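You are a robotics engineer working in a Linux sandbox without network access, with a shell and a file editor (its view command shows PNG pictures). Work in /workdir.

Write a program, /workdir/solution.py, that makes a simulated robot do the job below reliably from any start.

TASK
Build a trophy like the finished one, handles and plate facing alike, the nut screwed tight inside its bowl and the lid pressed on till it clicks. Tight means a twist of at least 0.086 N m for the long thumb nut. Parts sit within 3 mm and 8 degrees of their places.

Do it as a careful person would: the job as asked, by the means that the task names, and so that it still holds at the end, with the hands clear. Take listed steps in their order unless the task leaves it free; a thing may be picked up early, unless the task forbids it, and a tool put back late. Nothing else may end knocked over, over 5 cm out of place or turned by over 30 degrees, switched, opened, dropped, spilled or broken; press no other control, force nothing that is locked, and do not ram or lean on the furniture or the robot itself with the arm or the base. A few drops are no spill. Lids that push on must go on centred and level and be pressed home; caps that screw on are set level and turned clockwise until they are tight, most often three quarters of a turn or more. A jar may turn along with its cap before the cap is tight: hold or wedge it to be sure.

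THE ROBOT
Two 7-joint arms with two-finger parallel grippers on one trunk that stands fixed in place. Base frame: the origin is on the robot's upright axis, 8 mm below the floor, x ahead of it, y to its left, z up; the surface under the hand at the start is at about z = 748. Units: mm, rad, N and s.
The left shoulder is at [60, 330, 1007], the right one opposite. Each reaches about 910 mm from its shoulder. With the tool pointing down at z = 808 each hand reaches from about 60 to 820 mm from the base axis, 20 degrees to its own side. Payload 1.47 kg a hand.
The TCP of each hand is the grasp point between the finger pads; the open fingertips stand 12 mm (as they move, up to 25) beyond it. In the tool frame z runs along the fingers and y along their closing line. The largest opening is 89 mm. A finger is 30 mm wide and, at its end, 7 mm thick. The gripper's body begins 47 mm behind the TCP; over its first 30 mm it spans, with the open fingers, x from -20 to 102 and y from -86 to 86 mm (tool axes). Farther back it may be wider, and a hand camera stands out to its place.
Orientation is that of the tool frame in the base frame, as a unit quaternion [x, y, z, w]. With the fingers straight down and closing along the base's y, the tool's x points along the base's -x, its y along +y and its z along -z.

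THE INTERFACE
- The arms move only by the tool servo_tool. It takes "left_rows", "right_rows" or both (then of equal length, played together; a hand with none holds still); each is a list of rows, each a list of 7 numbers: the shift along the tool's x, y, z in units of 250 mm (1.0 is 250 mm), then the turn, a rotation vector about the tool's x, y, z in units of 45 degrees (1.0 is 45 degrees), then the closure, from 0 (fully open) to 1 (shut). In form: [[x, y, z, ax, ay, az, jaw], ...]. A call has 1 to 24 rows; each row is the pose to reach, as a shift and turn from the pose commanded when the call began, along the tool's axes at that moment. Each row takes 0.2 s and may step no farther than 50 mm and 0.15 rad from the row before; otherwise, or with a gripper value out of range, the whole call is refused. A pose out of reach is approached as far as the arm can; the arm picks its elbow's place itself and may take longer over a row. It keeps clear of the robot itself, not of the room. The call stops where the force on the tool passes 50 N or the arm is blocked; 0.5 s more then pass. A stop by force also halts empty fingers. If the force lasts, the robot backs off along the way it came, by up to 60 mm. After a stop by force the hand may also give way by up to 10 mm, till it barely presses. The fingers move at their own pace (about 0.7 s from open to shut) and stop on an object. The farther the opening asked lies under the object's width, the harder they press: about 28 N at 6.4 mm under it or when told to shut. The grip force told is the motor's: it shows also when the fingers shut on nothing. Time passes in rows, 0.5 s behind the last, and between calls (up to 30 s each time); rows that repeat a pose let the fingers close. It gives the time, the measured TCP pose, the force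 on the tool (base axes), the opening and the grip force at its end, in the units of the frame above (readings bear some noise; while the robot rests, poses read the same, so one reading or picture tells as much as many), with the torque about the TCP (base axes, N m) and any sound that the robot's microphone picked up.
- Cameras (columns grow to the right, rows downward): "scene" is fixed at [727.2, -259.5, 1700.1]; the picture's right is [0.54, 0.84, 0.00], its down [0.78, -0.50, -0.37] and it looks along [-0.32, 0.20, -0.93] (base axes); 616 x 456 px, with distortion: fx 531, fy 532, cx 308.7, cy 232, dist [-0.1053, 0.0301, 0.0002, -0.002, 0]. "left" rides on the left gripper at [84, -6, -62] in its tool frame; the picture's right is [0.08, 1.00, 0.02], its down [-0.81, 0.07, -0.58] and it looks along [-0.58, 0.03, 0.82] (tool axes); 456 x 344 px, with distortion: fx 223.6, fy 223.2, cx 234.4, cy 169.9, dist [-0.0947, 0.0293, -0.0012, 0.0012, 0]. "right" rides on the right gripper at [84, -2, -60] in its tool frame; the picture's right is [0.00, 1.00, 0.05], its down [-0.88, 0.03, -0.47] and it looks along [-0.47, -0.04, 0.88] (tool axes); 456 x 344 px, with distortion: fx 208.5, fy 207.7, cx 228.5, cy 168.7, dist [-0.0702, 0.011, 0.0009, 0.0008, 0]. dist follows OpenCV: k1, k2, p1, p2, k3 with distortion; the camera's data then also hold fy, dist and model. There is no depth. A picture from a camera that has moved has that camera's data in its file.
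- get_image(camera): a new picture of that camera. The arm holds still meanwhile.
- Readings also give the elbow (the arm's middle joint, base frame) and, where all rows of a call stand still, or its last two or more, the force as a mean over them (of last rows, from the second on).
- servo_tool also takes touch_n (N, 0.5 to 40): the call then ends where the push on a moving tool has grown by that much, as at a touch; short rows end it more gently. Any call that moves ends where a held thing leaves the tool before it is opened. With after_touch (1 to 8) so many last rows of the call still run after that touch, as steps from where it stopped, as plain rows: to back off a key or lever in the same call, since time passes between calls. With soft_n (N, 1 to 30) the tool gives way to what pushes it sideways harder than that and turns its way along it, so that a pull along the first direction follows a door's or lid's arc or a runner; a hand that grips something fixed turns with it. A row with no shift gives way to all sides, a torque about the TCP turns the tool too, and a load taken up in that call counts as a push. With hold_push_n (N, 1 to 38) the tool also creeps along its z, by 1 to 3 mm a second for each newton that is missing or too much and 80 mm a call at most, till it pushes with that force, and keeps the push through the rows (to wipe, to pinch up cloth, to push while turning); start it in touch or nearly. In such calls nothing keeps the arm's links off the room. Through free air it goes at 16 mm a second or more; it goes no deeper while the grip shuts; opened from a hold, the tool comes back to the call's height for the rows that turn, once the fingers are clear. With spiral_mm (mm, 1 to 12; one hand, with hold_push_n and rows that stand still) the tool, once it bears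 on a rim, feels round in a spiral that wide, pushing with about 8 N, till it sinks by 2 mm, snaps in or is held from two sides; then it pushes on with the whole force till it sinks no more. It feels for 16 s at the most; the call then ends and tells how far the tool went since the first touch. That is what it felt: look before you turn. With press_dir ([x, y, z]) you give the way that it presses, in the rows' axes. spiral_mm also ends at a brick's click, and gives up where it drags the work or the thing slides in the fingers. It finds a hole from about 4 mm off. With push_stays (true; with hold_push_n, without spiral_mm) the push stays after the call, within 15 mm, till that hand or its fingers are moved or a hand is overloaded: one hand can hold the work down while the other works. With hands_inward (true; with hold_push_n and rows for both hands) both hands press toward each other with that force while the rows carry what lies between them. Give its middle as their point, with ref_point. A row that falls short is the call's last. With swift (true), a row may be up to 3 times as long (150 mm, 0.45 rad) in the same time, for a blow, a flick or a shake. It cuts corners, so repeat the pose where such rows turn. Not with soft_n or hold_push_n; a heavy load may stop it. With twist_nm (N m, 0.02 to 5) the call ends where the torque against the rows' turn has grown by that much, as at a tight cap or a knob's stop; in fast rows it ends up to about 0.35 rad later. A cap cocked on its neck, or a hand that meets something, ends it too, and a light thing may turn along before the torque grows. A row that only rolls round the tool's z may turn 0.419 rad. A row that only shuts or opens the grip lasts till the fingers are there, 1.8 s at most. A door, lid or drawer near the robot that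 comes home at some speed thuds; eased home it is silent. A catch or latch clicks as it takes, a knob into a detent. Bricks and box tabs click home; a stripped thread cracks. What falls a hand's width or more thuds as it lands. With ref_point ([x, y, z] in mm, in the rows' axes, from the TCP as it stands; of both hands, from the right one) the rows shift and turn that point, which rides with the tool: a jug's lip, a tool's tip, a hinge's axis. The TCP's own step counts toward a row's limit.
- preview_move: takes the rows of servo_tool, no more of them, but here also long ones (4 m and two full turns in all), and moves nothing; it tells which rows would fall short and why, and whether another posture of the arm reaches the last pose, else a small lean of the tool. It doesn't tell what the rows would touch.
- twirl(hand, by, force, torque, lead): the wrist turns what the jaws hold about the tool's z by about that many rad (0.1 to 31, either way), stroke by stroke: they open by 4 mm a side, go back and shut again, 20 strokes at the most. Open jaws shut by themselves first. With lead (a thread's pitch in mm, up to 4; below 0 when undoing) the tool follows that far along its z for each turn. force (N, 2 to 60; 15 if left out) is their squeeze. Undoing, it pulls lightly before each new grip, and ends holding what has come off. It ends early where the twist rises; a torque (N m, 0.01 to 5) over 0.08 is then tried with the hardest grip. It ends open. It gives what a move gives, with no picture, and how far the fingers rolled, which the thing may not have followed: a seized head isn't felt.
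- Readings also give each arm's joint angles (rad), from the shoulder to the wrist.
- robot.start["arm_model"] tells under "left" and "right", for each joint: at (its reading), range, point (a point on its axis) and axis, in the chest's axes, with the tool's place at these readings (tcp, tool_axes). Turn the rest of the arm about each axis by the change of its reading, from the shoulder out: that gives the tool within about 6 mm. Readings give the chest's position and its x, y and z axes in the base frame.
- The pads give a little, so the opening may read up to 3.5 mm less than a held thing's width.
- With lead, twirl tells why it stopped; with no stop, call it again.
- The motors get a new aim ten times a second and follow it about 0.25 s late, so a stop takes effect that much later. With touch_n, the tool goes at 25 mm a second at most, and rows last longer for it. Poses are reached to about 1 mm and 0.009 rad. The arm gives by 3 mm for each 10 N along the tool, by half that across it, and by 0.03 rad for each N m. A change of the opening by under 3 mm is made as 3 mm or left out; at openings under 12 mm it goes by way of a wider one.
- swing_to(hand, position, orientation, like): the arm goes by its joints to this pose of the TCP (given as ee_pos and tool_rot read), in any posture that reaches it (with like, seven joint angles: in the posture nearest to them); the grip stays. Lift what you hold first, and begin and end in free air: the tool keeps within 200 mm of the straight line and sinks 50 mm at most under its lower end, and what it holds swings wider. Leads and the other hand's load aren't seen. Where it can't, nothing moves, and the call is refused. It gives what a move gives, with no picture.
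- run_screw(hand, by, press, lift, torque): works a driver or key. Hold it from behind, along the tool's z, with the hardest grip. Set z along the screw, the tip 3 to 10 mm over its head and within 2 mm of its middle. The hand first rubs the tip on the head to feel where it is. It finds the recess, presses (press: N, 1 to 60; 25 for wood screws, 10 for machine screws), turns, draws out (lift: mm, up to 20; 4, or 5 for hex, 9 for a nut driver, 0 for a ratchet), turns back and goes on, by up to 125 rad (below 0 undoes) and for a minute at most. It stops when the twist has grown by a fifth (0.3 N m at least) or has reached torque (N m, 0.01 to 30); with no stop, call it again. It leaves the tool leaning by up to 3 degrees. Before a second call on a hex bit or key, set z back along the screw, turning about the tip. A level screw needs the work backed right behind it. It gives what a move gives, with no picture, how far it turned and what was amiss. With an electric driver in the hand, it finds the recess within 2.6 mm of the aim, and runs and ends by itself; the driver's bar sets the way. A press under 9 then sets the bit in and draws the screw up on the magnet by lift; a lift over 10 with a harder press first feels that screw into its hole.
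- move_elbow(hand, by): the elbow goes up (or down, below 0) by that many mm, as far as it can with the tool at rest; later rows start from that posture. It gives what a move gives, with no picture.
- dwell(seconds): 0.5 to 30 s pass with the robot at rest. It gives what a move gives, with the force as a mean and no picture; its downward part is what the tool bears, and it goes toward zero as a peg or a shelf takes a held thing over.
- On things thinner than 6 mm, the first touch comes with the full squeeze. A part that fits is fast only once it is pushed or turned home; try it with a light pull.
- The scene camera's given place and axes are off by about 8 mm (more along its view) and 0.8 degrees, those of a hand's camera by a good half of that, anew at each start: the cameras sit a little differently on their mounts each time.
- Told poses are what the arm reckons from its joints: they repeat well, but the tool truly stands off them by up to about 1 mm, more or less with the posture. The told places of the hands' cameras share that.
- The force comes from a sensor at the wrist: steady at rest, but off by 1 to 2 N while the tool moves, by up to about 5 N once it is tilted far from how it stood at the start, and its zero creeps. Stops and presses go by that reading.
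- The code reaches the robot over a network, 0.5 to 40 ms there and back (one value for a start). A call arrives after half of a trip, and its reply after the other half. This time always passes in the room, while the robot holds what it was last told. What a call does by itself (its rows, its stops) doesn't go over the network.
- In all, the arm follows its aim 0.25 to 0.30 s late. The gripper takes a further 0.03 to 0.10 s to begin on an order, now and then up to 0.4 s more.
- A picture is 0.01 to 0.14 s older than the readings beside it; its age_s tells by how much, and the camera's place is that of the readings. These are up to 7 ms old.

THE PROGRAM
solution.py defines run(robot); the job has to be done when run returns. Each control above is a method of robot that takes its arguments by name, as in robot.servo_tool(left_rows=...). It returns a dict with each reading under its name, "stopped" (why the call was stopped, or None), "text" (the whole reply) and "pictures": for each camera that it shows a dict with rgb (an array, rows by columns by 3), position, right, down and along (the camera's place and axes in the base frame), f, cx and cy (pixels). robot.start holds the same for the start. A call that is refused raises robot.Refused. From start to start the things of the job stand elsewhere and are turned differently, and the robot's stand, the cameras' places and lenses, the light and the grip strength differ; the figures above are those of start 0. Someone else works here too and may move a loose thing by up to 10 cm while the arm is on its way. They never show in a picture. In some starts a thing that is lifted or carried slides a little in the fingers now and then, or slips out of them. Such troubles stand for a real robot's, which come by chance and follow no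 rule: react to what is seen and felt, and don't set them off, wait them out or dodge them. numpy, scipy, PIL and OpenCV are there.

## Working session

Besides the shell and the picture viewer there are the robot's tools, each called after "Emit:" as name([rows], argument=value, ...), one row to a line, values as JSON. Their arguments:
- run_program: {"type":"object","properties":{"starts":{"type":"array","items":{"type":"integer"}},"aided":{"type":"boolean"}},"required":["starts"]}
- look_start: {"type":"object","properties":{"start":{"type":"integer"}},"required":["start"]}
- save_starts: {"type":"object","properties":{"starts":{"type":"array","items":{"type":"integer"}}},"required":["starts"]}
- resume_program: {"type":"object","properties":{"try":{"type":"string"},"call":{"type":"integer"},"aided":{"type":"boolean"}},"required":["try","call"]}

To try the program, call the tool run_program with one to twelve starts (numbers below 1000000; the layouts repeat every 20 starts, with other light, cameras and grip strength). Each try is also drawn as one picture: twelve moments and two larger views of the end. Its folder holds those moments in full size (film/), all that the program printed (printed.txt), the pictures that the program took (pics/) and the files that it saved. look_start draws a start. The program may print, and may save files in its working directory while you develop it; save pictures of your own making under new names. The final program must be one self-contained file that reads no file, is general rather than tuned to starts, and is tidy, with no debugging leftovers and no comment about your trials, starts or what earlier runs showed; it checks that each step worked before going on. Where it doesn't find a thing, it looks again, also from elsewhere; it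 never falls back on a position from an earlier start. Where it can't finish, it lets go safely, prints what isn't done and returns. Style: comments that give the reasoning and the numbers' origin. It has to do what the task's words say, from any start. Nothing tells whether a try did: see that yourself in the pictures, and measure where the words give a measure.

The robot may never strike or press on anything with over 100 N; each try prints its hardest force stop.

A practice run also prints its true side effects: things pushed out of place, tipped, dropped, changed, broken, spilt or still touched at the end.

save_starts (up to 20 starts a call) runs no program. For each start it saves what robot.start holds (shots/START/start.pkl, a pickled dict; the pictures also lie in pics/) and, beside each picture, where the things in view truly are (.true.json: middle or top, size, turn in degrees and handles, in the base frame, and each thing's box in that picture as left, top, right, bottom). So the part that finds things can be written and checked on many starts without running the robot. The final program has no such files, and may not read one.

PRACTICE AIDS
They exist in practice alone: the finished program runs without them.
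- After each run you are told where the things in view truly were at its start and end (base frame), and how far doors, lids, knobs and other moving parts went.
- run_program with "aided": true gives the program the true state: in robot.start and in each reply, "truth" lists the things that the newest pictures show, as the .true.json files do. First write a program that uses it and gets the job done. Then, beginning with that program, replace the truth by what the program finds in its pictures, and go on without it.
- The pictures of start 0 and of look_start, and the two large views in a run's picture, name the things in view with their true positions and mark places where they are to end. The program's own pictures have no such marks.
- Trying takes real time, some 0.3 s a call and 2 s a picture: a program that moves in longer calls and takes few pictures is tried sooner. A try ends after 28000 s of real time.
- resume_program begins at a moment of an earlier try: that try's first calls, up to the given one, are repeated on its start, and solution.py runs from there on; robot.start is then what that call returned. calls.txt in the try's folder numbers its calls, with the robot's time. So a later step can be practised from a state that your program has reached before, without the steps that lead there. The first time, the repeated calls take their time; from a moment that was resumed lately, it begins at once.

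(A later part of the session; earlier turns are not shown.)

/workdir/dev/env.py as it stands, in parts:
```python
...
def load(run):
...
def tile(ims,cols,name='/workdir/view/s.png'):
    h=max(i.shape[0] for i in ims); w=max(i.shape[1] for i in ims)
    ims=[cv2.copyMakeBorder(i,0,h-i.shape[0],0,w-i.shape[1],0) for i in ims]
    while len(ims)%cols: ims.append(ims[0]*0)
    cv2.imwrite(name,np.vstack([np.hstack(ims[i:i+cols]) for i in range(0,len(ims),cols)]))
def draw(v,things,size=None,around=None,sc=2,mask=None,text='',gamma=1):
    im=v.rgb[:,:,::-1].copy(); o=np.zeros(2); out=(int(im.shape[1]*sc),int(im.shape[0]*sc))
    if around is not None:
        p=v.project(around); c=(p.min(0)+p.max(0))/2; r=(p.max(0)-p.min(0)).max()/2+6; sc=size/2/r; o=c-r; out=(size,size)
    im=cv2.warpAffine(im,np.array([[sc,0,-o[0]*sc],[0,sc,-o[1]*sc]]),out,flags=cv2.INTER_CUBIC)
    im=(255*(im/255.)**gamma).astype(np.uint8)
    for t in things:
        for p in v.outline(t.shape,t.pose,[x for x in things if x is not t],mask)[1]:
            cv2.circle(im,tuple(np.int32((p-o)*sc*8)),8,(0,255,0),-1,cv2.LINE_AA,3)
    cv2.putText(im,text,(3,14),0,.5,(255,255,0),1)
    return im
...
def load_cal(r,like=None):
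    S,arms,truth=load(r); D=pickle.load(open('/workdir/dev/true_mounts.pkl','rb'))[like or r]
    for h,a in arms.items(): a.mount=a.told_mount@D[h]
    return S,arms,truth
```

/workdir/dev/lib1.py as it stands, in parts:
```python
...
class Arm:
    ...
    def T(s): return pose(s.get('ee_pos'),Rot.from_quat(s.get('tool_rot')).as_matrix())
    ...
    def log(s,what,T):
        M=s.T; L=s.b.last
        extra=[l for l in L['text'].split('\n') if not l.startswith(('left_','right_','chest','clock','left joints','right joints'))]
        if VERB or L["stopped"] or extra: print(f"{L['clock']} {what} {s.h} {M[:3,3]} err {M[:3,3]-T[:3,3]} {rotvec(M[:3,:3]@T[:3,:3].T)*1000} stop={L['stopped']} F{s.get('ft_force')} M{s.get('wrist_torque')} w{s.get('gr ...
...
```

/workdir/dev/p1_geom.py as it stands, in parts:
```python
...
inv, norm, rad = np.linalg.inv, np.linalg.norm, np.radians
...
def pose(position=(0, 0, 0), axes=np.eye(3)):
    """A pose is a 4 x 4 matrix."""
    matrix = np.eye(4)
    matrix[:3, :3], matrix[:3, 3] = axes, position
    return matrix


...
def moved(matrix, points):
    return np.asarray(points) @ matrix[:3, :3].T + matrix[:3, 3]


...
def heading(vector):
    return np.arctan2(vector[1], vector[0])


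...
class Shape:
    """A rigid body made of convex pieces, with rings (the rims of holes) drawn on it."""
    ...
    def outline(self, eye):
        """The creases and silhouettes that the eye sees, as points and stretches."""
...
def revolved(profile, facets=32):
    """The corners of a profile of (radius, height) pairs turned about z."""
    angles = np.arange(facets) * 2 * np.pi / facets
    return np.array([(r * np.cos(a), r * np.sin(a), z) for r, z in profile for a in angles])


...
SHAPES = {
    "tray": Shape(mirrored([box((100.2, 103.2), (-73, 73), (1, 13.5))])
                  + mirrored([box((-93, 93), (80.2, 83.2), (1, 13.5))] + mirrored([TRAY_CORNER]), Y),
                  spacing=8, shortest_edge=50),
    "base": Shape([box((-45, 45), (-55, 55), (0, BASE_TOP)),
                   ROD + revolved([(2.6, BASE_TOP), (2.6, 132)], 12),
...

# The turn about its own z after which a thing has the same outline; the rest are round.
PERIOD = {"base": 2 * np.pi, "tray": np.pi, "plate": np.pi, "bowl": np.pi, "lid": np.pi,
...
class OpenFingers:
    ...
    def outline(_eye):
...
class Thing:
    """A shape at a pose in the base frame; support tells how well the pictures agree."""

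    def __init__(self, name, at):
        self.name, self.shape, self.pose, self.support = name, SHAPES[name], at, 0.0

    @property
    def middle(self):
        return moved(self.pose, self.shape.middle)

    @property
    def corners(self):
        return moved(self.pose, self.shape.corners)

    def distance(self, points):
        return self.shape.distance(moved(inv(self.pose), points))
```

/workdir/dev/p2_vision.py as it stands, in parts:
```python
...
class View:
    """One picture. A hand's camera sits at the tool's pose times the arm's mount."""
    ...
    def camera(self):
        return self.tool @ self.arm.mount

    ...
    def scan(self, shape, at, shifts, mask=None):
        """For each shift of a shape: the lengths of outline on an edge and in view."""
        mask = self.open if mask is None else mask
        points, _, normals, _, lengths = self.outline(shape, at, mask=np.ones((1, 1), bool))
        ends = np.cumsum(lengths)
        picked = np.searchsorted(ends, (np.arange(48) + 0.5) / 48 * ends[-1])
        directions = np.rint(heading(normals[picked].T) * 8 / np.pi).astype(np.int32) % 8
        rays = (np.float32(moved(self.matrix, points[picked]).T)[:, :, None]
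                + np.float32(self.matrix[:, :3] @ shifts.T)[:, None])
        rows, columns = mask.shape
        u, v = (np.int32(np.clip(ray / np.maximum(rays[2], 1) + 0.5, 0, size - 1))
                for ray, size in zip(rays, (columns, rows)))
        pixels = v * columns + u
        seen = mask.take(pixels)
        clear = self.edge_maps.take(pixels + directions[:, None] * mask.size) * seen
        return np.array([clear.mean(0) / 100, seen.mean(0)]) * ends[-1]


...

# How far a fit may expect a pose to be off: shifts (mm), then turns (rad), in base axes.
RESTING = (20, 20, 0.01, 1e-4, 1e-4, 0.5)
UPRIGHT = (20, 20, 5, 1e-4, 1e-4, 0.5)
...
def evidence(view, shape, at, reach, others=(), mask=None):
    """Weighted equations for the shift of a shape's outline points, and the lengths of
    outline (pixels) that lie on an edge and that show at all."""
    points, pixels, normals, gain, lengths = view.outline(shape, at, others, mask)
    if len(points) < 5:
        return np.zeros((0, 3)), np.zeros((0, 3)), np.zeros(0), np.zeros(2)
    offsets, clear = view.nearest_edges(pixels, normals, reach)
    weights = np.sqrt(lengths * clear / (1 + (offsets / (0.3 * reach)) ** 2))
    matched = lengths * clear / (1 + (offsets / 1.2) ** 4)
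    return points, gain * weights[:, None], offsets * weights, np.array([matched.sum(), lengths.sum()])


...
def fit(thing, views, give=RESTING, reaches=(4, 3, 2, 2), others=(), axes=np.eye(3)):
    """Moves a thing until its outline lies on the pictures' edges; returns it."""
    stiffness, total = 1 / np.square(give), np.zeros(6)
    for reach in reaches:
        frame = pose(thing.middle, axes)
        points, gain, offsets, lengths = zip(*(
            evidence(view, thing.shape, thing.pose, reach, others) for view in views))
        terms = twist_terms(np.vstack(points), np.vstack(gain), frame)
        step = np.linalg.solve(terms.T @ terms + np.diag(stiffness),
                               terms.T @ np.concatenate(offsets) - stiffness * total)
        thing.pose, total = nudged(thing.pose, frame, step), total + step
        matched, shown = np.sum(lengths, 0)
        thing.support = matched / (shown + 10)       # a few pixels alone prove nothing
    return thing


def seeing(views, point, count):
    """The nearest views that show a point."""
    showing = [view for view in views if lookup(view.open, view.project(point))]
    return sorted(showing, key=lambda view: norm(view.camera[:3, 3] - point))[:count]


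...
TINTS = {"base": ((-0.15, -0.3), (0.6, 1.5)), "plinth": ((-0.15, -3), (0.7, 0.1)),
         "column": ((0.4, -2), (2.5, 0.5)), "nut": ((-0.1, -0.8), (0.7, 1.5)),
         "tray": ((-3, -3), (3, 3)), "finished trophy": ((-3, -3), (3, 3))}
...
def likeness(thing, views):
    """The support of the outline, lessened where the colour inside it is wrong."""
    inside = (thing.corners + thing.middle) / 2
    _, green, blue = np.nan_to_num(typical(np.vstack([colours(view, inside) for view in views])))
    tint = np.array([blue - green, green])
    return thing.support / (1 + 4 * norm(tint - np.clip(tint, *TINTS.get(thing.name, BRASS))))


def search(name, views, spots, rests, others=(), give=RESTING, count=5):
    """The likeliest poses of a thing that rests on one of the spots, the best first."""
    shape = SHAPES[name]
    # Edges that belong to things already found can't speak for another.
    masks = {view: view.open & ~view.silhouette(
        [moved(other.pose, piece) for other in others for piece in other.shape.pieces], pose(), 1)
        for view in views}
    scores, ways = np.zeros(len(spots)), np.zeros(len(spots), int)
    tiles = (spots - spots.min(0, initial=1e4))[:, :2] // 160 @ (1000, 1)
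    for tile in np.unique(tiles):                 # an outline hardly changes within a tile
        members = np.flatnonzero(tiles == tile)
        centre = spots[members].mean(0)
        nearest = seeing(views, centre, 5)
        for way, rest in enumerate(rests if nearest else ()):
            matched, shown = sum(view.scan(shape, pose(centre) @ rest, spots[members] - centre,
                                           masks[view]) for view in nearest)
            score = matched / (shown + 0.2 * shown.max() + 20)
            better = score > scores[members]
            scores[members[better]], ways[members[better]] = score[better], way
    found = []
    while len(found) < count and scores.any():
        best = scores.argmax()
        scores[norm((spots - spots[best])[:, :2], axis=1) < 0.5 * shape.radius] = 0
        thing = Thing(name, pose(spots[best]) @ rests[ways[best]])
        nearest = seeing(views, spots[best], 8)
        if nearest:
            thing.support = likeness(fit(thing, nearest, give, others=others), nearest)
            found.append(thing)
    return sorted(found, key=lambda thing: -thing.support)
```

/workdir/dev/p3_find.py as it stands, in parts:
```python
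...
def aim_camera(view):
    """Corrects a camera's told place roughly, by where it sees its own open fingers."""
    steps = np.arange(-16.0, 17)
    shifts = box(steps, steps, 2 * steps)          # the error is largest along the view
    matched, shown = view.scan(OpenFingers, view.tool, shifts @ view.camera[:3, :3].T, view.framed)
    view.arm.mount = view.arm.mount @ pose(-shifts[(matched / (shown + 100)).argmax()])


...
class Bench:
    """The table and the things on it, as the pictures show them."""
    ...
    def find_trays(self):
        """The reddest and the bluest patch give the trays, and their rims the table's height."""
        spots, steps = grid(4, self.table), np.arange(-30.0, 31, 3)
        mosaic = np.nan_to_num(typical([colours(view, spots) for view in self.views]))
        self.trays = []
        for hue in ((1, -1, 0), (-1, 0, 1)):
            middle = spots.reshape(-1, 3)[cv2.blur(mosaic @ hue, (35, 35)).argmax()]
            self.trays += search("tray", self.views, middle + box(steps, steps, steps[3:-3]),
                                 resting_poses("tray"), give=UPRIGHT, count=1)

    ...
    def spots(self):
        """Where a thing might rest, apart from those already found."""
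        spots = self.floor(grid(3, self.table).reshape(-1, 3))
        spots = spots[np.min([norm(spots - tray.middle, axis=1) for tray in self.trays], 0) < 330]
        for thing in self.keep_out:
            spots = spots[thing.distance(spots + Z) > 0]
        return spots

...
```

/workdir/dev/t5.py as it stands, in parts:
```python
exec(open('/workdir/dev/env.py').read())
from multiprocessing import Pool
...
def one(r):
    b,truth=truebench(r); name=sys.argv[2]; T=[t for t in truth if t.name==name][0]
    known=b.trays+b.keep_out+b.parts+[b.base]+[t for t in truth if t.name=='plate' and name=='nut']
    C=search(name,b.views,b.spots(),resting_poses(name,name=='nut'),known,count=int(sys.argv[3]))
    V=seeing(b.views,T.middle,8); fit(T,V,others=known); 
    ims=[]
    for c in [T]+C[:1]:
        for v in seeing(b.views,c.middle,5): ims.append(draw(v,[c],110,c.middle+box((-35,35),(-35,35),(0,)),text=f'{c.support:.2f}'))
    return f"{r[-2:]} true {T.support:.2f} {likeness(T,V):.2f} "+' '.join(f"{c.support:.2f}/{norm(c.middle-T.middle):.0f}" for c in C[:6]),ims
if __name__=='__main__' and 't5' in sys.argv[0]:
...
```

View /workdir/view/s.png

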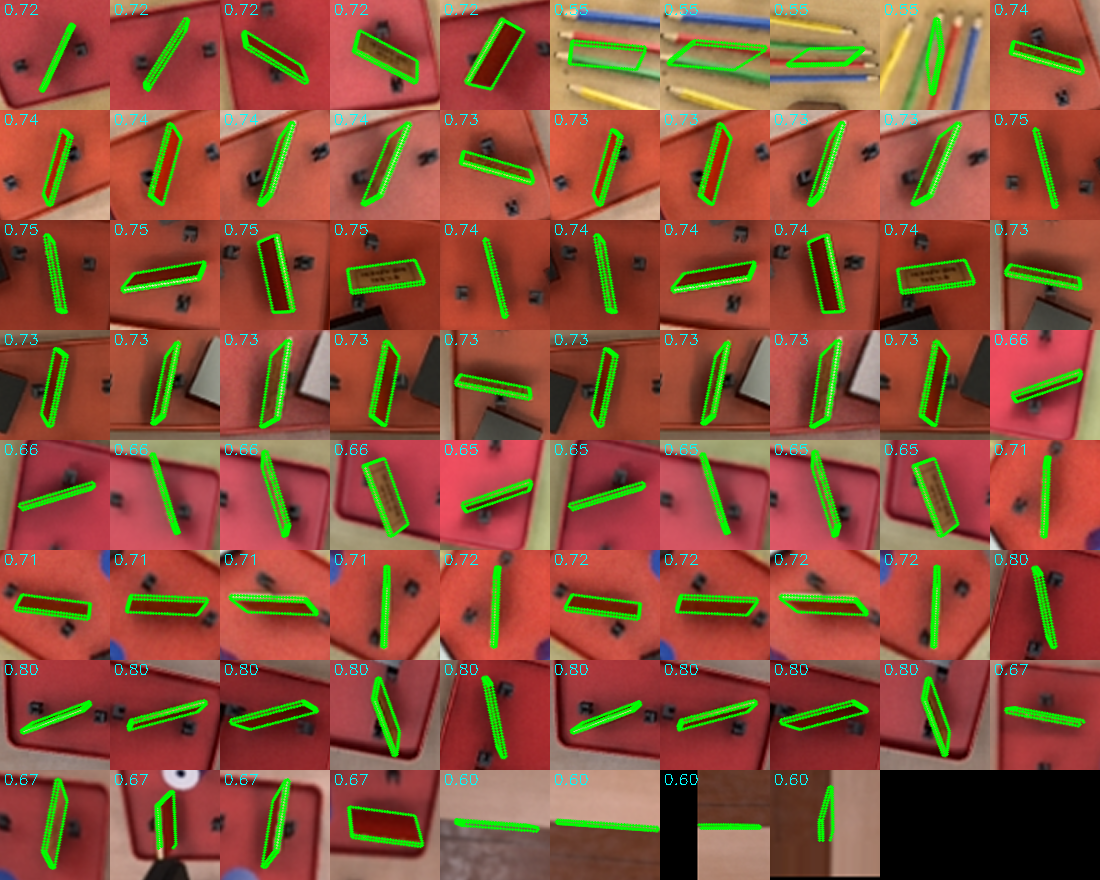

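```bash
cd /workdir && python3 - <<'EOF'
p='/workdir/dev/p2_vision.py'; s=open(p).read()
s=s.replace('''        """For each shift of a shape: the lengths of outline on an edge and in view."""
        mask = self.open if mask is None else mask
        points, _, normals, _, lengths =''','''        """For each shift of a shape: the tallies of outline on an edge and in view."""
        mask = self.open if mask is None else mask
        points, _, normals, gain, lengths =''')
s=s.replace('''        return np.array([clear.mean(0) / 100, seen.mean(0)]) * ends[-1]
''','''        return tally_terms(gain[picked]) * ends[-1] / 48 @ np.float32([clear / np.float32(100), seen])
''')
s=s.replace('''# How far a fit may expect''','''def tally_terms(gain):
    """A tally sums an outline's length, and the same by the way that it faces."""
    doubled = 2 * heading(gain.T)
    return np.float32([np.ones(len(gain)), np.cos(doubled), np.sin(doubled)])


def worth(tally):
    """The length of an outline that faces all ways. Parallel lines alone are worth nothing,
    since every pencil and table edge has them."""
    return np.sqrt(np.maximum(tally[0] ** 2 - tally[1] ** 2 - tally[2] ** 2, 0))


# How far a fit may expect''')
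s=s.replace('''and the lengths of
    outline (pixels) that lie on an edge and that show at all."""''','''and the tallies of
    outline (pixels) that lies on an edge and that shows at all."""''')
s=s.replace("np.zeros(0), np.zeros(2)","np.zeros(0), np.zeros((2, 3))")
s=s.replace("np.array([matched.sum(), lengths.sum()])","[matched, lengths] @ tally_terms(gain).T")
s=s.replace("points, gain, offsets, lengths = zip(*(","points, gain, offsets, tallies = zip(*(")
s=s.replace("matched, shown = np.sum(lengths, 0)","matched, shown = map(worth, sum(tallies))")
s=s.replace('''            matched, shown = sum(view.scan(shape, pose(centre) @ rest, spots[members] - centre,
                                           masks[view]) for view in nearest)''','''            matched, shown = map(worth, sum(
                view.scan(shape, pose(centre) @ rest, spots[members] - centre, masks[view])
                for view in nearest))''')
s=s.replace("axis=1) < 0.5 * shape.radius] = 0","axis=1) < 7] = 0").replace("give=RESTING, count=5)","give=RESTING, count=10)")
open(p,'w').write(s)
p='/workdir/dev/p3_find.py'; s=open(p).read()
s=s.replace("view.framed)\n    view.arm.mount","view.framed)[:, 0]\n    view.arm.mount")
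s=s.replace("give=UPRIGHT, count=1)","give=UPRIGHT)[:1]")
open(p,'w').write(s)
EOF
export OMP_NUM_THREADS=1 OPENBLAS_NUM_THREADS=1; time python3 dev/t5.py 14 plate 10;  python3 dev/t5.py 14 nut 10
```

```text
21 true 0.64 0.64 0.63/0 0.39/274 0.22/384 0.21/274 0.20/309 0.20/222
22 true 0.69 0.69 0.68/0 0.29/337 0.24/236 0.23/274 0.20/250 0.11/378
24 true 0.71 0.71 0.68/1 0.29/100 0.26/32 0.25/303 0.21/364 0.18/112
27 true 0.66 0.66 0.37/9 0.36/14 0.25/20 0.21/18 0.20/26 0.20/411
28 true 0.56 0.56 0.52/0 0.26/601 0.19/604 0.19/474 0.15/158 0.15/504
29 true 0.63 0.63 0.64/0 0.28/218 0.27/196 0.27/14 0.26/478 0.22/38
30 true 0.71 0.71 0.71/0 0.35/8 0.29/259 0.29/260 0.28/259 0.24/437
31 true 0.65 0.65 0.64/0 0.51/2 0.35/10 0.32/8 0.31/225 0.29/393
38 true 0.58 0.58 0.56/0 0.39/301 0.34/340 0.25/11 0.23/333 0.22/321
39 true 0.64 0.64 0.63/0 0.32/379 0.23/187 0.20/179 0.19/212 0.13/85
t0 true 0.73 0.73 0.65/1 0.46/343 0.31/396 0.29/390 0.29/365 0.28/383
13 true 0.60 0.60 0.58/0 0.38/8 0.26/38 0.25/445 0.19/496 0.18/459
t5 true 0.70 0.70 0.72/0 0.36/94 0.35/106 0.32/279 0.28/283 0.26/84
t6 true 0.58 0.58 0.59/0 0.29/412 0.28/353 0.27/426 0.25/489 0.18/585
21 true 0.46 0.46 0.53/220 0.50/5 0.33/226 0.30/694 0.29/244 0.27/262
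22 true 0.42 0.42 0.43/2 0.37/6 0.35/335 0.33/321 0.31/293 0.30/592
24 true 0.53 0.53 0.48/5 0.32/771 0.31/292 0.27/287 0.25/291 0.24/272
27 true 0.38 0.38 0.36/689 0.35/2 0.30/675 0.20/412 0.20/618 0.19/354
28 true 0.43 0.43 0.44/236 0.44/0 0.38/254 0.35/273 0.34/596 0.32/282
29 true 0.35 0.35 0.46/2 0.40/263 0.35/263 0.29/338 0.28/247 0.23/247
30 true 0.58 0.58 0.52/2 0.38/158 0.34/177 0.29/10 0.27/297 0.24/672
31 true 0.43 0.43 0.44/1 0.33/626 0.32/7 0.31/642 0.28/575 0.27/234
38 true 0.46 0.46 0.46/0 0.36/172 0.35/279 0.28/5 0.22/487 0.21/178
39 true 0.50 0.50 0.50/0 0.45/210 0.36/93 0.32/521 0.23/184 0.15/215
t0 true 0.47 0.47 0.46/0 0.41/242 0.41/644 0.39/700 0.30/638 0.23/681
13 true 0.36 0.36 0.40/1 0.38/594 0.37/597 0.37/722 0.34/229 0.31/290
t5 true 0.45 0.45 0.46/3 0.37/620 0.37/263 0.33/273 0.33/638 0.32/267
t6 true 0.61 0.61 0.60/0 0.43/287 0.41/294 0.36/318 0.35/281 0.29/106
real	0m27.485s
user	0m53.220s
sys	0m0.608s
```

View /workdir/view/s.png

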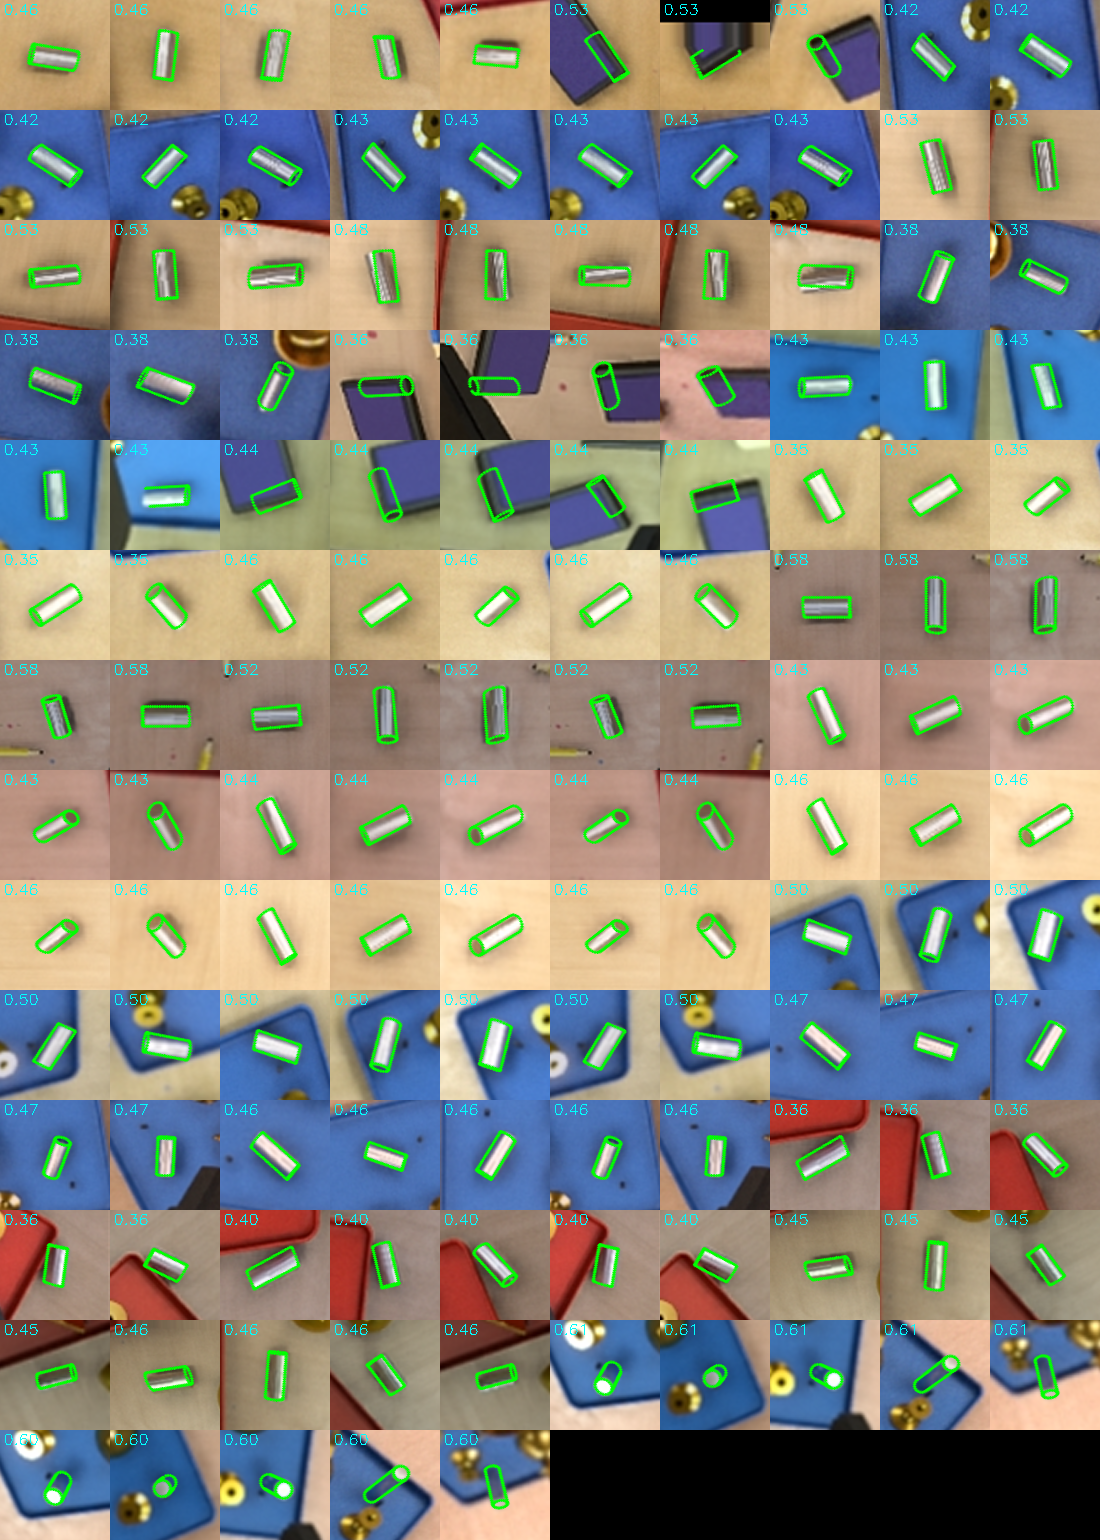

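```bash
cd /workdir && python3 - <<'EOF'
p='/workdir/dev/p1_geom.py'; s=open(p).read()
s=s.replace('''# The turn about its own z''','''# A lying nut's flanks mirror the table. What shows is the band within 45 degrees of its top.
NUT_GLEAM = Shape([revolved([(5.8, 0.3), (5.8, 39.7)], 16) - 2.3 * X], spacing=2)

# The turn about its own z''')
s=s.replace('''    @property
    def middle(self):
        return moved(self.pose''','''    @property
    def looks(self):
        return NUT_GLEAM if self.name == "nut" and self.pose[2, 0] < -0.9 else self.shape

    @property
    def middle(self):
        return moved(self.pose''')
open(p,'w').write(s)
p='/workdir/dev/p2_vision.py'; s=open(p).read()
s=s.replace("evidence(view, thing.shape, thing.pose, reach, others)","evidence(view, thing.looks, thing.pose, reach, others)")
s=s.replace('''    shape = SHAPES[name]
    # Edges that''','''    # Edges that''')
s=s.replace('''            matched, shown = map(worth, sum(
                view.scan(shape, pose(centre) @ rest, spots''','''            thing = Thing(name, pose(centre) @ rest)
            matched, shown = map(worth, sum(
                view.scan(thing.looks, thing.pose, spots''')
s=s.replace('''    tint = np.array([blue - green, green])
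''','''    tint = thing.tint = np.array([blue - green, green])
''')
open(p,'w').write(s)
p='/workdir/dev/t5.py'; s=open(p).read()
s=s.replace('''{likeness(T,V):.2f} "+' '.join(f"{c.support:.2f}/{norm(c.middle-T.middle):.0f}" for c in C[:6])''','''{likeness(T,V):.2f}{T.tint} {T.middle-m0} "+' '.join(f"{c.support:.2f}/{norm(c.middle-m0):.0f}{c.tint}" for c in C[:3])''').replace("    V=seeing(b.views,T.middle,8)","    m0=T.middle; V=seeing(b.views,T.middle,8)")
open(p,'w').write(s)
p='/workdir/dev/env.py'; s=open(p).read()
s=s.replace("v.outline(t.shape,t.pose","v.outline(t.looks,t.pose")
open(p,'w').write(s)
EOF
export OMP_NUM_THREADS=1 OPENBLAS_NUM_THREADS=1;  python3 dev/t5.py 14 nut 10
```

```text
21 true 0.52 0.52[0.3  0.21] [-1.02  0.93 -0.  ] 0.53/2[0.3 0.2] 0.48/214[ 0.31 -0.83] 0.43/219[ 0.49 -0.79]
22 true 0.68 0.68[0.18 0.08] [ 0.2  -0.09 -0.  ] 0.67/0[0.18 0.08] 0.33/7[ 0.37 -0.35] 0.32/589[ 0.23 -0.89]
24 true 0.51 0.51[ 0.22 -0.14] [0.38 1.33 0.  ] 0.53/3[ 0.22 -0.04] 0.37/7[ 0.08 -0.37] 0.31/290[ 0.48 -0.82]
27 true 0.55 0.55[0.08 0.15] [-0.25 -0.15 -0.  ] 0.54/0[0.08 0.15] 0.33/688[ 0.31 -0.8 ] 0.30/675[ 0.69 -0.77]
28 true 0.67 0.67[0.24 0.23] [0.02 0.54 0.  ] 0.66/1[0.25 0.23] 0.49/232[ 0.29 -0.79] 0.44/229[ 0.3  -0.75]
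29 true 0.51 0.51[0.18 0.3 ] [ 1.52 -0.67 -0.  ] 0.52/2[0.18 0.3 ] 0.39/263[ 0.51 -0.75] 0.38/242[ 0.1  -0.76]
30 true 0.57 0.57[0.13 0.27] [-0.05 -0.56 -0.  ] 0.57/3[0.13 0.23] 0.50/147[ 0.05 -0.82] 0.38/12[-0.08 -0.33]
31 true 0.46 0.46[0.07 0.38] [-0.48  0.02 -0.  ] 0.46/1[0.07 0.38] 0.42/236[ 0.07 -0.84] 0.33/8[0.06 0.2 ]
38 true 0.49 0.49[0.2  0.22] [ 0.04  0.59 -0.  ] 0.48/1[0.2  0.22] 0.34/7[0.19 0.13] 0.29/643[0.17 0.35]
39 true 0.76 0.76[0.19 0.22] [-0.22 -0.5  -0.  ] 0.74/1[0.19 0.22] 0.52/211[0.22 0.25] 0.43/483[-0.12 -0.26]
t0 true 0.73 0.73[0.2  0.34] [-1.11 -0.13 -0.  ] 0.74/1[0.2  0.34] 0.41/700[ 0.49 -0.79] 0.38/668[ 0.69 -0.82]
13 true 0.46 0.46[0.13 0.26] [0.1  0.58 0.  ] 0.45/1[0.15 0.28] 0.39/597[0.19 0.46] 0.38/721[0.16 0.5 ]
t5 true 0.41 0.41[ 0.05 -0.13] [0.71 1.67 0.  ] 0.46/2[ 0.05 -0.12] 0.37/261[ 0.18 -0.85] 0.37/269[ 0.25 -0.84]
t6 true 0.61 0.61[ 0.49 -0.42] [-0.1  -1.19  0.  ] 0.60/1[ 0.49 -0.42] 0.48/279[ 0.18 -0.74] 0.43/203[ 0.01 -0.64]
```

```bash
cd /workdir && sed -i 's/"nut": ((-0.1, -0.8), (0.7, 1.5))/"nut": ((-0.05, -0.45), (0.7, 1.5))/' dev/p2_vision.py && export OMP_NUM_THREADS=1 OPENBLAS_NUM_THREADS=1; time python3 dev/t4.py 14
```

```text
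21|z -0.4 0.70/0.8 0.64/1.8 t39|fini 53/12.8 x36|base 60/1.2 x42|bowl 64/0.7 x42|lid 63/1.0 x25|plin 82/1.1 x40|colu 77/0.5 x6|coll 84/0.6 x46|coll 84/0.6 x46|stem 72/0.7 x29|plat 66/0.9 x31|nut 54/2.6 x33
22|z -0.3 0.70/1.5 0.63/3.2 t39|fini 53/13.3 x27|base 55/0.5 x30|bowl 67/0.4 x30|lid 71/0.7 x30|plin 86/0.6 x50|colu 87/0.7 x21|coll 77/1.1 x46|coll 80/0.3 x46|stem 64/0.6 x26|plat 70/0.7 x33|nut 66/0.3 x24
24|z -0.0 0.60/2.7 0.61/0.5 t40|fini 55/12.1 x40|base 56/0.4 x32|bowl 54/1.4 x29|lid 61/0.2 x26|plin 83/0.6 x32|colu 77/0.4 x7|coll 80/0.7 x26|coll 80/0.5 x26|stem 60/0.7 x26|plat 67/0.1 x33|nut 52/1.3 x28
27|z 0.6 0.46/8.3 0.59/1.8 t38|fini 52/12.4 x24|base 51/1.1 x35|bowl 58/2.7 x31|lid 65/1.0 x28|plin 83/0.4 x45|colu 81/0.6 x18|coll 76/0.5 x43|coll 78/0.7 x43|stem 63/1.2 x21|plat WRONG MISS x32|nut 57/0.5 x38
28|z -0.1 0.45/10.3 0.70/0.5 t40|fini 57/14.2 x28|base 58/0.6 x31|bowl 61/0.3 x43|lid 61/0.9 x33|plin 83/0.2 x40|colu 78/0.1 x5|coll 86/0.6 x36|coll 86/0.6 x36|stem 63/0.6 x25|plat 53/0.9 x26|nut 67/0.6 x28
29|z 0.9 0.67/1.7 0.61/2.1 t44|fini 61/14.0 x22|base 67/1.5 x35|bowl 61/1.1 x46|lid 65/1.7 x19|plin 80/1.3 x36|colu 86/0.7 x10|coll 88/2.0 x51|coll 88/2.0 x27|stem 69/2.0 x30|plat 67/0.8 x32|nut 51/1.6 x17
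30|z -0.1 0.70/1.9 0.69/1.4 t40|fini 58/13.4 x26|base 62/0.2 x34|bowl 63/0.9 x44|lid 57/1.0 x24|plin 85/0.9 x43|colu 87/1.5 x24|coll 86/0.7 x25|coll 86/0.7 x25|stem 69/0.5 x29|plat 73/1.4 x32|nut 55/1.5 x37
31|z -0.1 0.65/1.8 0.60/1.3 t42|fini 59/14.2 x29|base 67/0.2 x38|bowl 57/0.5 x29|lid 59/0.0 x25|plin 83/0.5 x42|colu 86/0.5 x7|coll 83/0.4 x41|coll 83/0.4 x41|stem 69/0.5 x27|plat 63/0.4 x36|nut 46/0.0 x31
38|z -0.5 0.68/2.1 0.40/28.6 t41|fini 51/16.1 x30|base 61/1.4 x36|bowl 60/1.4 x38|lid 55/0.1 x25|plin 86/0.7 x51|colu 79/0.6 x8|coll 81/0.7 x35|coll 81/0.7 x35|stem 59/0.5 x31|plat 56/0.4 x34|nut 52/0.9 x32
39|z -0.9 0.56/3.3 0.30/12.4 t39|fini WRONG 33/14.9 x58|base 50/0.8 x32|bowl 58/0.9 x36|lid 60/0.9 x29|plin 81/0.2 x36|colu 71/0.6 x13|coll WRONG 61/0.2 x38|coll 68/1.3 x54|stem 59/0.9 x24|plat 62/0.7 x21|nut WRONG 49/2.0 x51
t0|z -1.0 0.63/1.1 0.43/10.6 t45|fini 51/15.3 x28|base 59/0.8 x42|bowl 65/1.2 x36|lid 69/1.2 x29|plin 78/0.8 x47|colu 85/0.6 x9|coll 88/1.1 x35|coll 88/1.0 x35|stem 71/0.8 x27|plat 72/1.1 x43|nut 76/1.2 x20
13|z -0.3 0.71/0.2 0.69/0.8 t45|fini 66/13.8 x30|base 64/0.5 x37|bowl 66/0.3 x35|lid 62/1.0 x27|plin 81/0.6 x42|colu 83/0.6 x23|coll 90/0.4 x36|coll 90/0.4 x36|stem 76/0.3 x24|plat 60/0.6 x32|nut 47/0.3 x36
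t5|z -0.1 0.59/2.6 0.69/2.1 t37|fini 61/12.7 x26|base 63/0.8 x36|bowl 68/1.4 x24|lid 63/0.5 x25|plin 86/1.4 x45|colu 77/1.2 x8|coll 84/1.3 x43|coll 85/1.3 x43|stem 67/1.5 x26|plat 70/0.6 x33|nut 49/2.3 x17
t6|z -0.1 0.69/1.7 0.65/1.4 t38|fini 54/14.4 x19|base 59/0.5 x33|bowl 54/0.8 x34|lid 55/1.1 x22|plin 78/1.1 x49|colu 79/0.5 x22|coll 75/0.6 x42|coll 74/0.7 x42|stem 58/1.5 x24|plat 59/0.9 x31|nut 61/1.3 x33
real	4m47.804s
user	9m24.281s
sys	0m1.426s
```

```bash
cd /workdir && cat > dev/t6.py <<'EOF'
exec(open('/workdir/dev/env.py').read())
from multiprocessing import Pool
cv2.setNumThreads(1)
def one(r):
    S,arms,truth=load(r); V=[s['v'] for s in S if s['tag']=='cal']; F=[]; out=[r[-2:]]; t0=time.time()
    for h,a in arms.items():
        s=[s for s in S if s['cam']==h and s['tag']=='cal']; a.wood=0
        F.append(View(dict(s[0]['pic'],rgb=np.mean([x['pic']['rgb'] for x in s],0).astype(np.uint8)),a,OPEN))
    b=Bench(F,V)
    err=lambda t:min([norm((t.middle-u.middle)[:2]) for u in truth if u.name==t.name]+[999])
    t=max(b.trays,key=err); u=min([u for u in truth if u.name=='tray'],key=lambda u:norm(u.middle-t.middle)); u.pose[2,3]=b.table; m=u.middle
    fit(u,seeing(V,u.middle,8)); print(r,t.middle,t.support,m,u.middle,u.support,[(c.middle,round(c.support,2)) for c in b.log[0][:2]])
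    ims=[draw(v,[t],260,t.corners) for v in seeing(V,t.middle,4)]
    if '39' in r: t=b.log[0][0]; ims+=[draw(v,[t],260,t.corners) for v in seeing(V,t.middle,4)]
    return ims
I=[]
for ims in Pool(2).imap(one,['runs/008_start27','runs/008_start38','runs/005_start0','runs/008_start39']): I+=ims
tile(I,4)
EOF
export OMP_NUM_THREADS=1 OPENBLAS_NUM_THREADS=1; time python3 dev/t6.py
```

```text
runs/008_start38 [645.59 117.12 746.75] 0.4009289581350933 [622.   101.   746.75] [621.55 101.4  746.75] 0.6217718271226198 [(array([718.73, 314.79, 854.34]), np.float64(0.51)), (array([817.12, 451.23, 854.34]), np.float64(0.3))]
runs/008_start39 [539.89 368.01 743.38] 0.29747289520978204 [543.   356.   743.38] [542.79 355.53 743.38] 0.564729245123182 [(array([565.2 , 632.19, 848.91]), np.float64(0.58)), (array([560.95, 628.07, 848.91]), np.float64(0.33))]
runs/008_start27 [ 589.55 -132.07  755.81] 0.46127550015415986 [ 592.   -140.    755.81] [ 592.35 -140.19  755.81] 0.6443889471606902 [(array([659.61, 509.7 , 868.09]), np.float64(0.52)), (array([663.72, 514.37, 868.09]), np.float64(0.37))]
runs/005_start0 [545.13 168.36 754.22] 0.43023970509782666 [543.   158.   754.22] [543.06 157.41 754.22] 0.6958716015516201 [(array([670.26, 378.51, 859.89]), np.float64(0.51)), (array([666.15, 382.38, 859.88]), np.float64(0.31))]
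real	1m29.920s
user	2m50.879s
sys	0m0.768s
```

View /workdir/view/s.png

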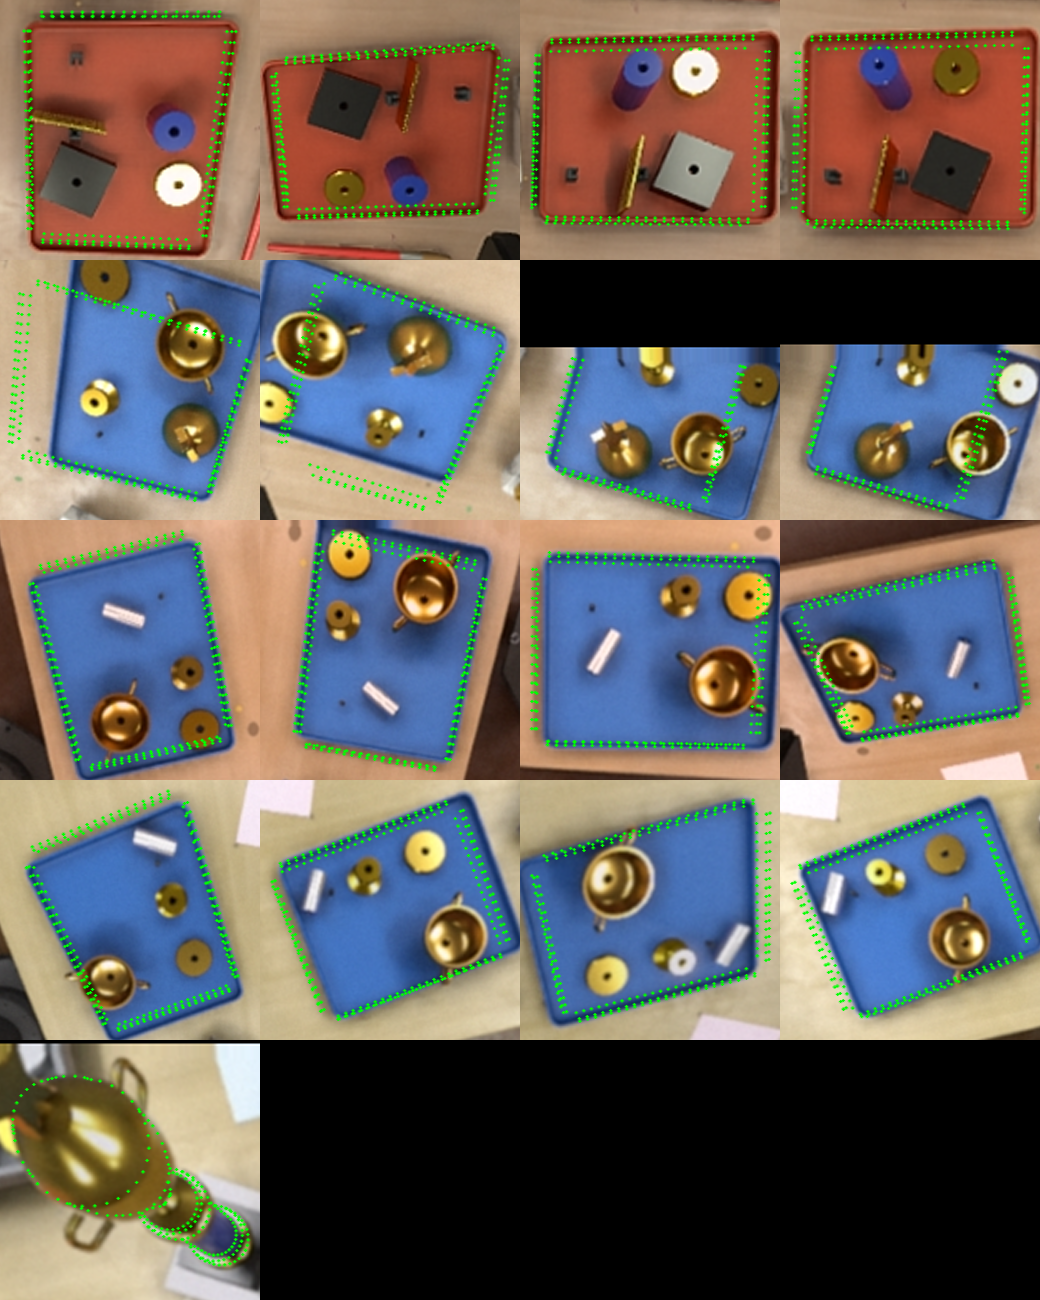

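```bash
cd /workdir && python3 - <<'EOF'
p='/workdir/dev/p3_find.py'; s=open(p).read()
old=s[s.index("            middle = spots.reshape(-1, 3)[cv2.blur"):s.index("            self.trays += search(")]
s=s.replace(old,'''            strength = mosaic @ hue
            _, patches = cv2.connectedComponents(np.uint8(strength > cv2.blur(strength, (30, 30)).max() / 2))
            patch = spots[patches == 1 + np.bincount(patches.ravel())[1:].argmax()]
            middle = (*cv2.minAreaRect(np.float32(patch[:, :2]))[0], self.table)
''')
s=s.replace("np.arange(-30.0, 31, 3)","np.arange(-21.0, 22, 3)").replace("steps[3:-3]","steps")
open(p,'w').write(s)
p='/workdir/dev/p2_vision.py'; s=open(p).read()
s=s.replace('''            thing.support = likeness(fit(thing, nearest, give, others=others), nearest)
''','''            thing.support = likeness(fit(thing, nearest, give, others=others), nearest)
            thing.support *= min(len(nearest), 3) / min(len(views), 3)   # one view may deceive
''')
open(p,'w').write(s)
EOF
export OMP_NUM_THREADS=1 OPENBLAS_NUM_THREADS=1; time python3 dev/t4.py 14 | sed -E 's/\|(base|bowl|lid|plin|colu|stem) [0-9]+\/[0-9.]+ x[0-9]+//g'
```

```text
21|z -0.3 0.70/0.8 0.64/1.7 t41|fini 54/12.8 x17|coll 84/0.6 x48|coll 84/0.6 x48|plat 66/0.9 x32|nut 53/2.7 x32
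22|z -0.3 0.70/1.5 0.67/1.1 t39|fini 56/13.1 x18|coll 80/0.3 x53|coll 78/1.1 x53|plat 70/0.7 x31|nut 66/0.3 x25
24|z -0.0 0.65/0.5 0.61/0.3 t52|fini 54/12.0 x22|coll 80/0.7 x43|coll 80/0.6 x26|plat 64/0.8 x27|nut 54/2.7 x38
27|z 0.3 0.64/0.6 0.59/1.9 t50|fini 53/12.4 x20|coll 78/0.8 x36|coll 76/0.5 x36|plat WRONG MISS x39|nut 56/0.4 x25
28|z -0.2 0.65/0.3 0.69/0.6 t47|fini 59/14.0 x23|coll 86/0.6 x34|coll 86/0.6 x34|plat 54/0.6 x34|nut 67/0.6 x26
29|z 1.0 0.66/1.7 0.61/1.8 t50|fini 59/13.6 x20|coll 88/2.0 x59|coll 88/2.0 x59|plat 66/0.7 x32|nut 50/1.6 x17
30|z -0.1 0.71/2.2 0.69/1.5 t41|fini 58/13.4 x26|coll 86/0.7 x28|coll 86/0.7 x28|plat 73/1.4 x33|nut 55/1.6 x36
31|z 0.1 0.65/1.6 0.60/1.4 t42|fini 58/13.8 x19|coll 83/0.4 x38|coll 83/0.3 x38|plat 64/0.4 x36|nut 46/0.2 x37
38|z 0.1 0.70/1.6 0.60/1.9 t38|fini 55/14.7 x20|coll 82/0.8 x24|coll 74/1.0 x32|plat 54/0.5 x37|nut 50/0.7 x39
39|z -0.4 0.58/1.6 0.58/1.3 t36|fini 61/17.6 x23|coll 69/1.4 x43|coll 75/0.6 x55|plat 63/0.9 x32|nut 74/0.1 x24
t0|z -0.9 0.63/1.2 0.68/0.7 t41|fini 58/12.9 x20|coll 88/1.1 x56|coll 88/1.1 x56|plat 72/1.1 x41|nut 76/1.3 x25
13|z -0.3 0.71/0.2 0.69/0.9 t42|fini 66/13.8 x30|coll 90/0.4 x34|coll 90/0.4 x34|plat 59/0.9 x31|nut 46/0.3 x36
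t5|z -0.0 0.64/0.5 0.68/0.7 t39|fini 57/11.9 x26|coll 81/1.2 x51|coll 84/1.4 x51|plat 70/0.6 x31|nut 49/2.1 x34
t6|z 0.0 0.67/0.5 0.64/1.1 t42|fini 55/13.9 x20|coll 75/0.6 x35|coll 74/0.9 x35|plat 59/0.9 x30|nut 59/1.2 x22
real	5m3.448s
user	9m51.273s
sys	0m1.543s
```

```bash
cd /workdir && cat > dev/t7.py <<'EOF'
exec(open('/workdir/dev/env.py').read())
S,arms,truth=load_cal('runs/006_start13','runs/005_start13')
ims=[]
for i,n in ((30,'nut'),(31,'nut'),(32,'nut'),(33,'nut'),(34,'plate'),(35,'plate')):
    v=S[i]['v']; t=[t for t in truth if t.name==n][0]
    d=v.camera[:3,3]-t.middle; print(i,S[i]['tag'],norm(d),np.degrees(np.arcsin(d[2]/norm(d))))
    ims.append(draw(v,[],330,t.corners))
tile(ims,3)
st=pickle.load(open('shots/0/start.pkl','rb')); m=st['arm_model']['left']
for k in m: print(k,np.array(m[k]).tolist())
EOF
python3 dev/t7.py
```

```text
30 base 451.91072956386574 33.663755619316404
31 nut 145.12274190540825 51.711706943839395
32 nut 145.32092528355028 52.28584232240906
33 nut 144.9854647913494 87.74016846812248
34 plate 154.14085120505015 56.50695355733514
35 plate 154.80557759802034 56.857293855687885
at [0.76166, -0.36495, -0.14643, 2.10365, -0.05323, 1.4001, -2.50769]
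range [[-3.05433, 3.05433], [-2.02458, 2.05949], [-3.05433, 3.05433], [-0.05236, 3.15905], [-3.05433, 3.05433], [-1.65806, 3.10669], [-3.05433, 3.05433]]
point [[60.0, 330.0, 0.0], [60.0, 330.0, 0.0], [-15.7, 402.2, 273.7], [24.7, 374.2, 292.2], [309.8, 169.9, 310.1], [309.8, 169.9, 310.1], [371.0, 124.9, 213.1]]
axis [[0.0, 0.0, -1.0], [0.6901, 0.7237, 0.0], [0.2583, -0.2463, -0.9342], [0.584, 0.8101, -0.0521], [-0.7941, 0.5834, 0.1705], [0.5922, 0.8058, 0.0003], [0.0004, -0.0006, 1.0]]
slides [False, False, False, False, False, False, False]
tcp [370.9, 125.0, 63.3]
tool_axes [[-1.0, -0.0002, 0.0004], [-0.0002, 1.0, 0.0006], [-0.0004, 0.0006, -1.0]]
```

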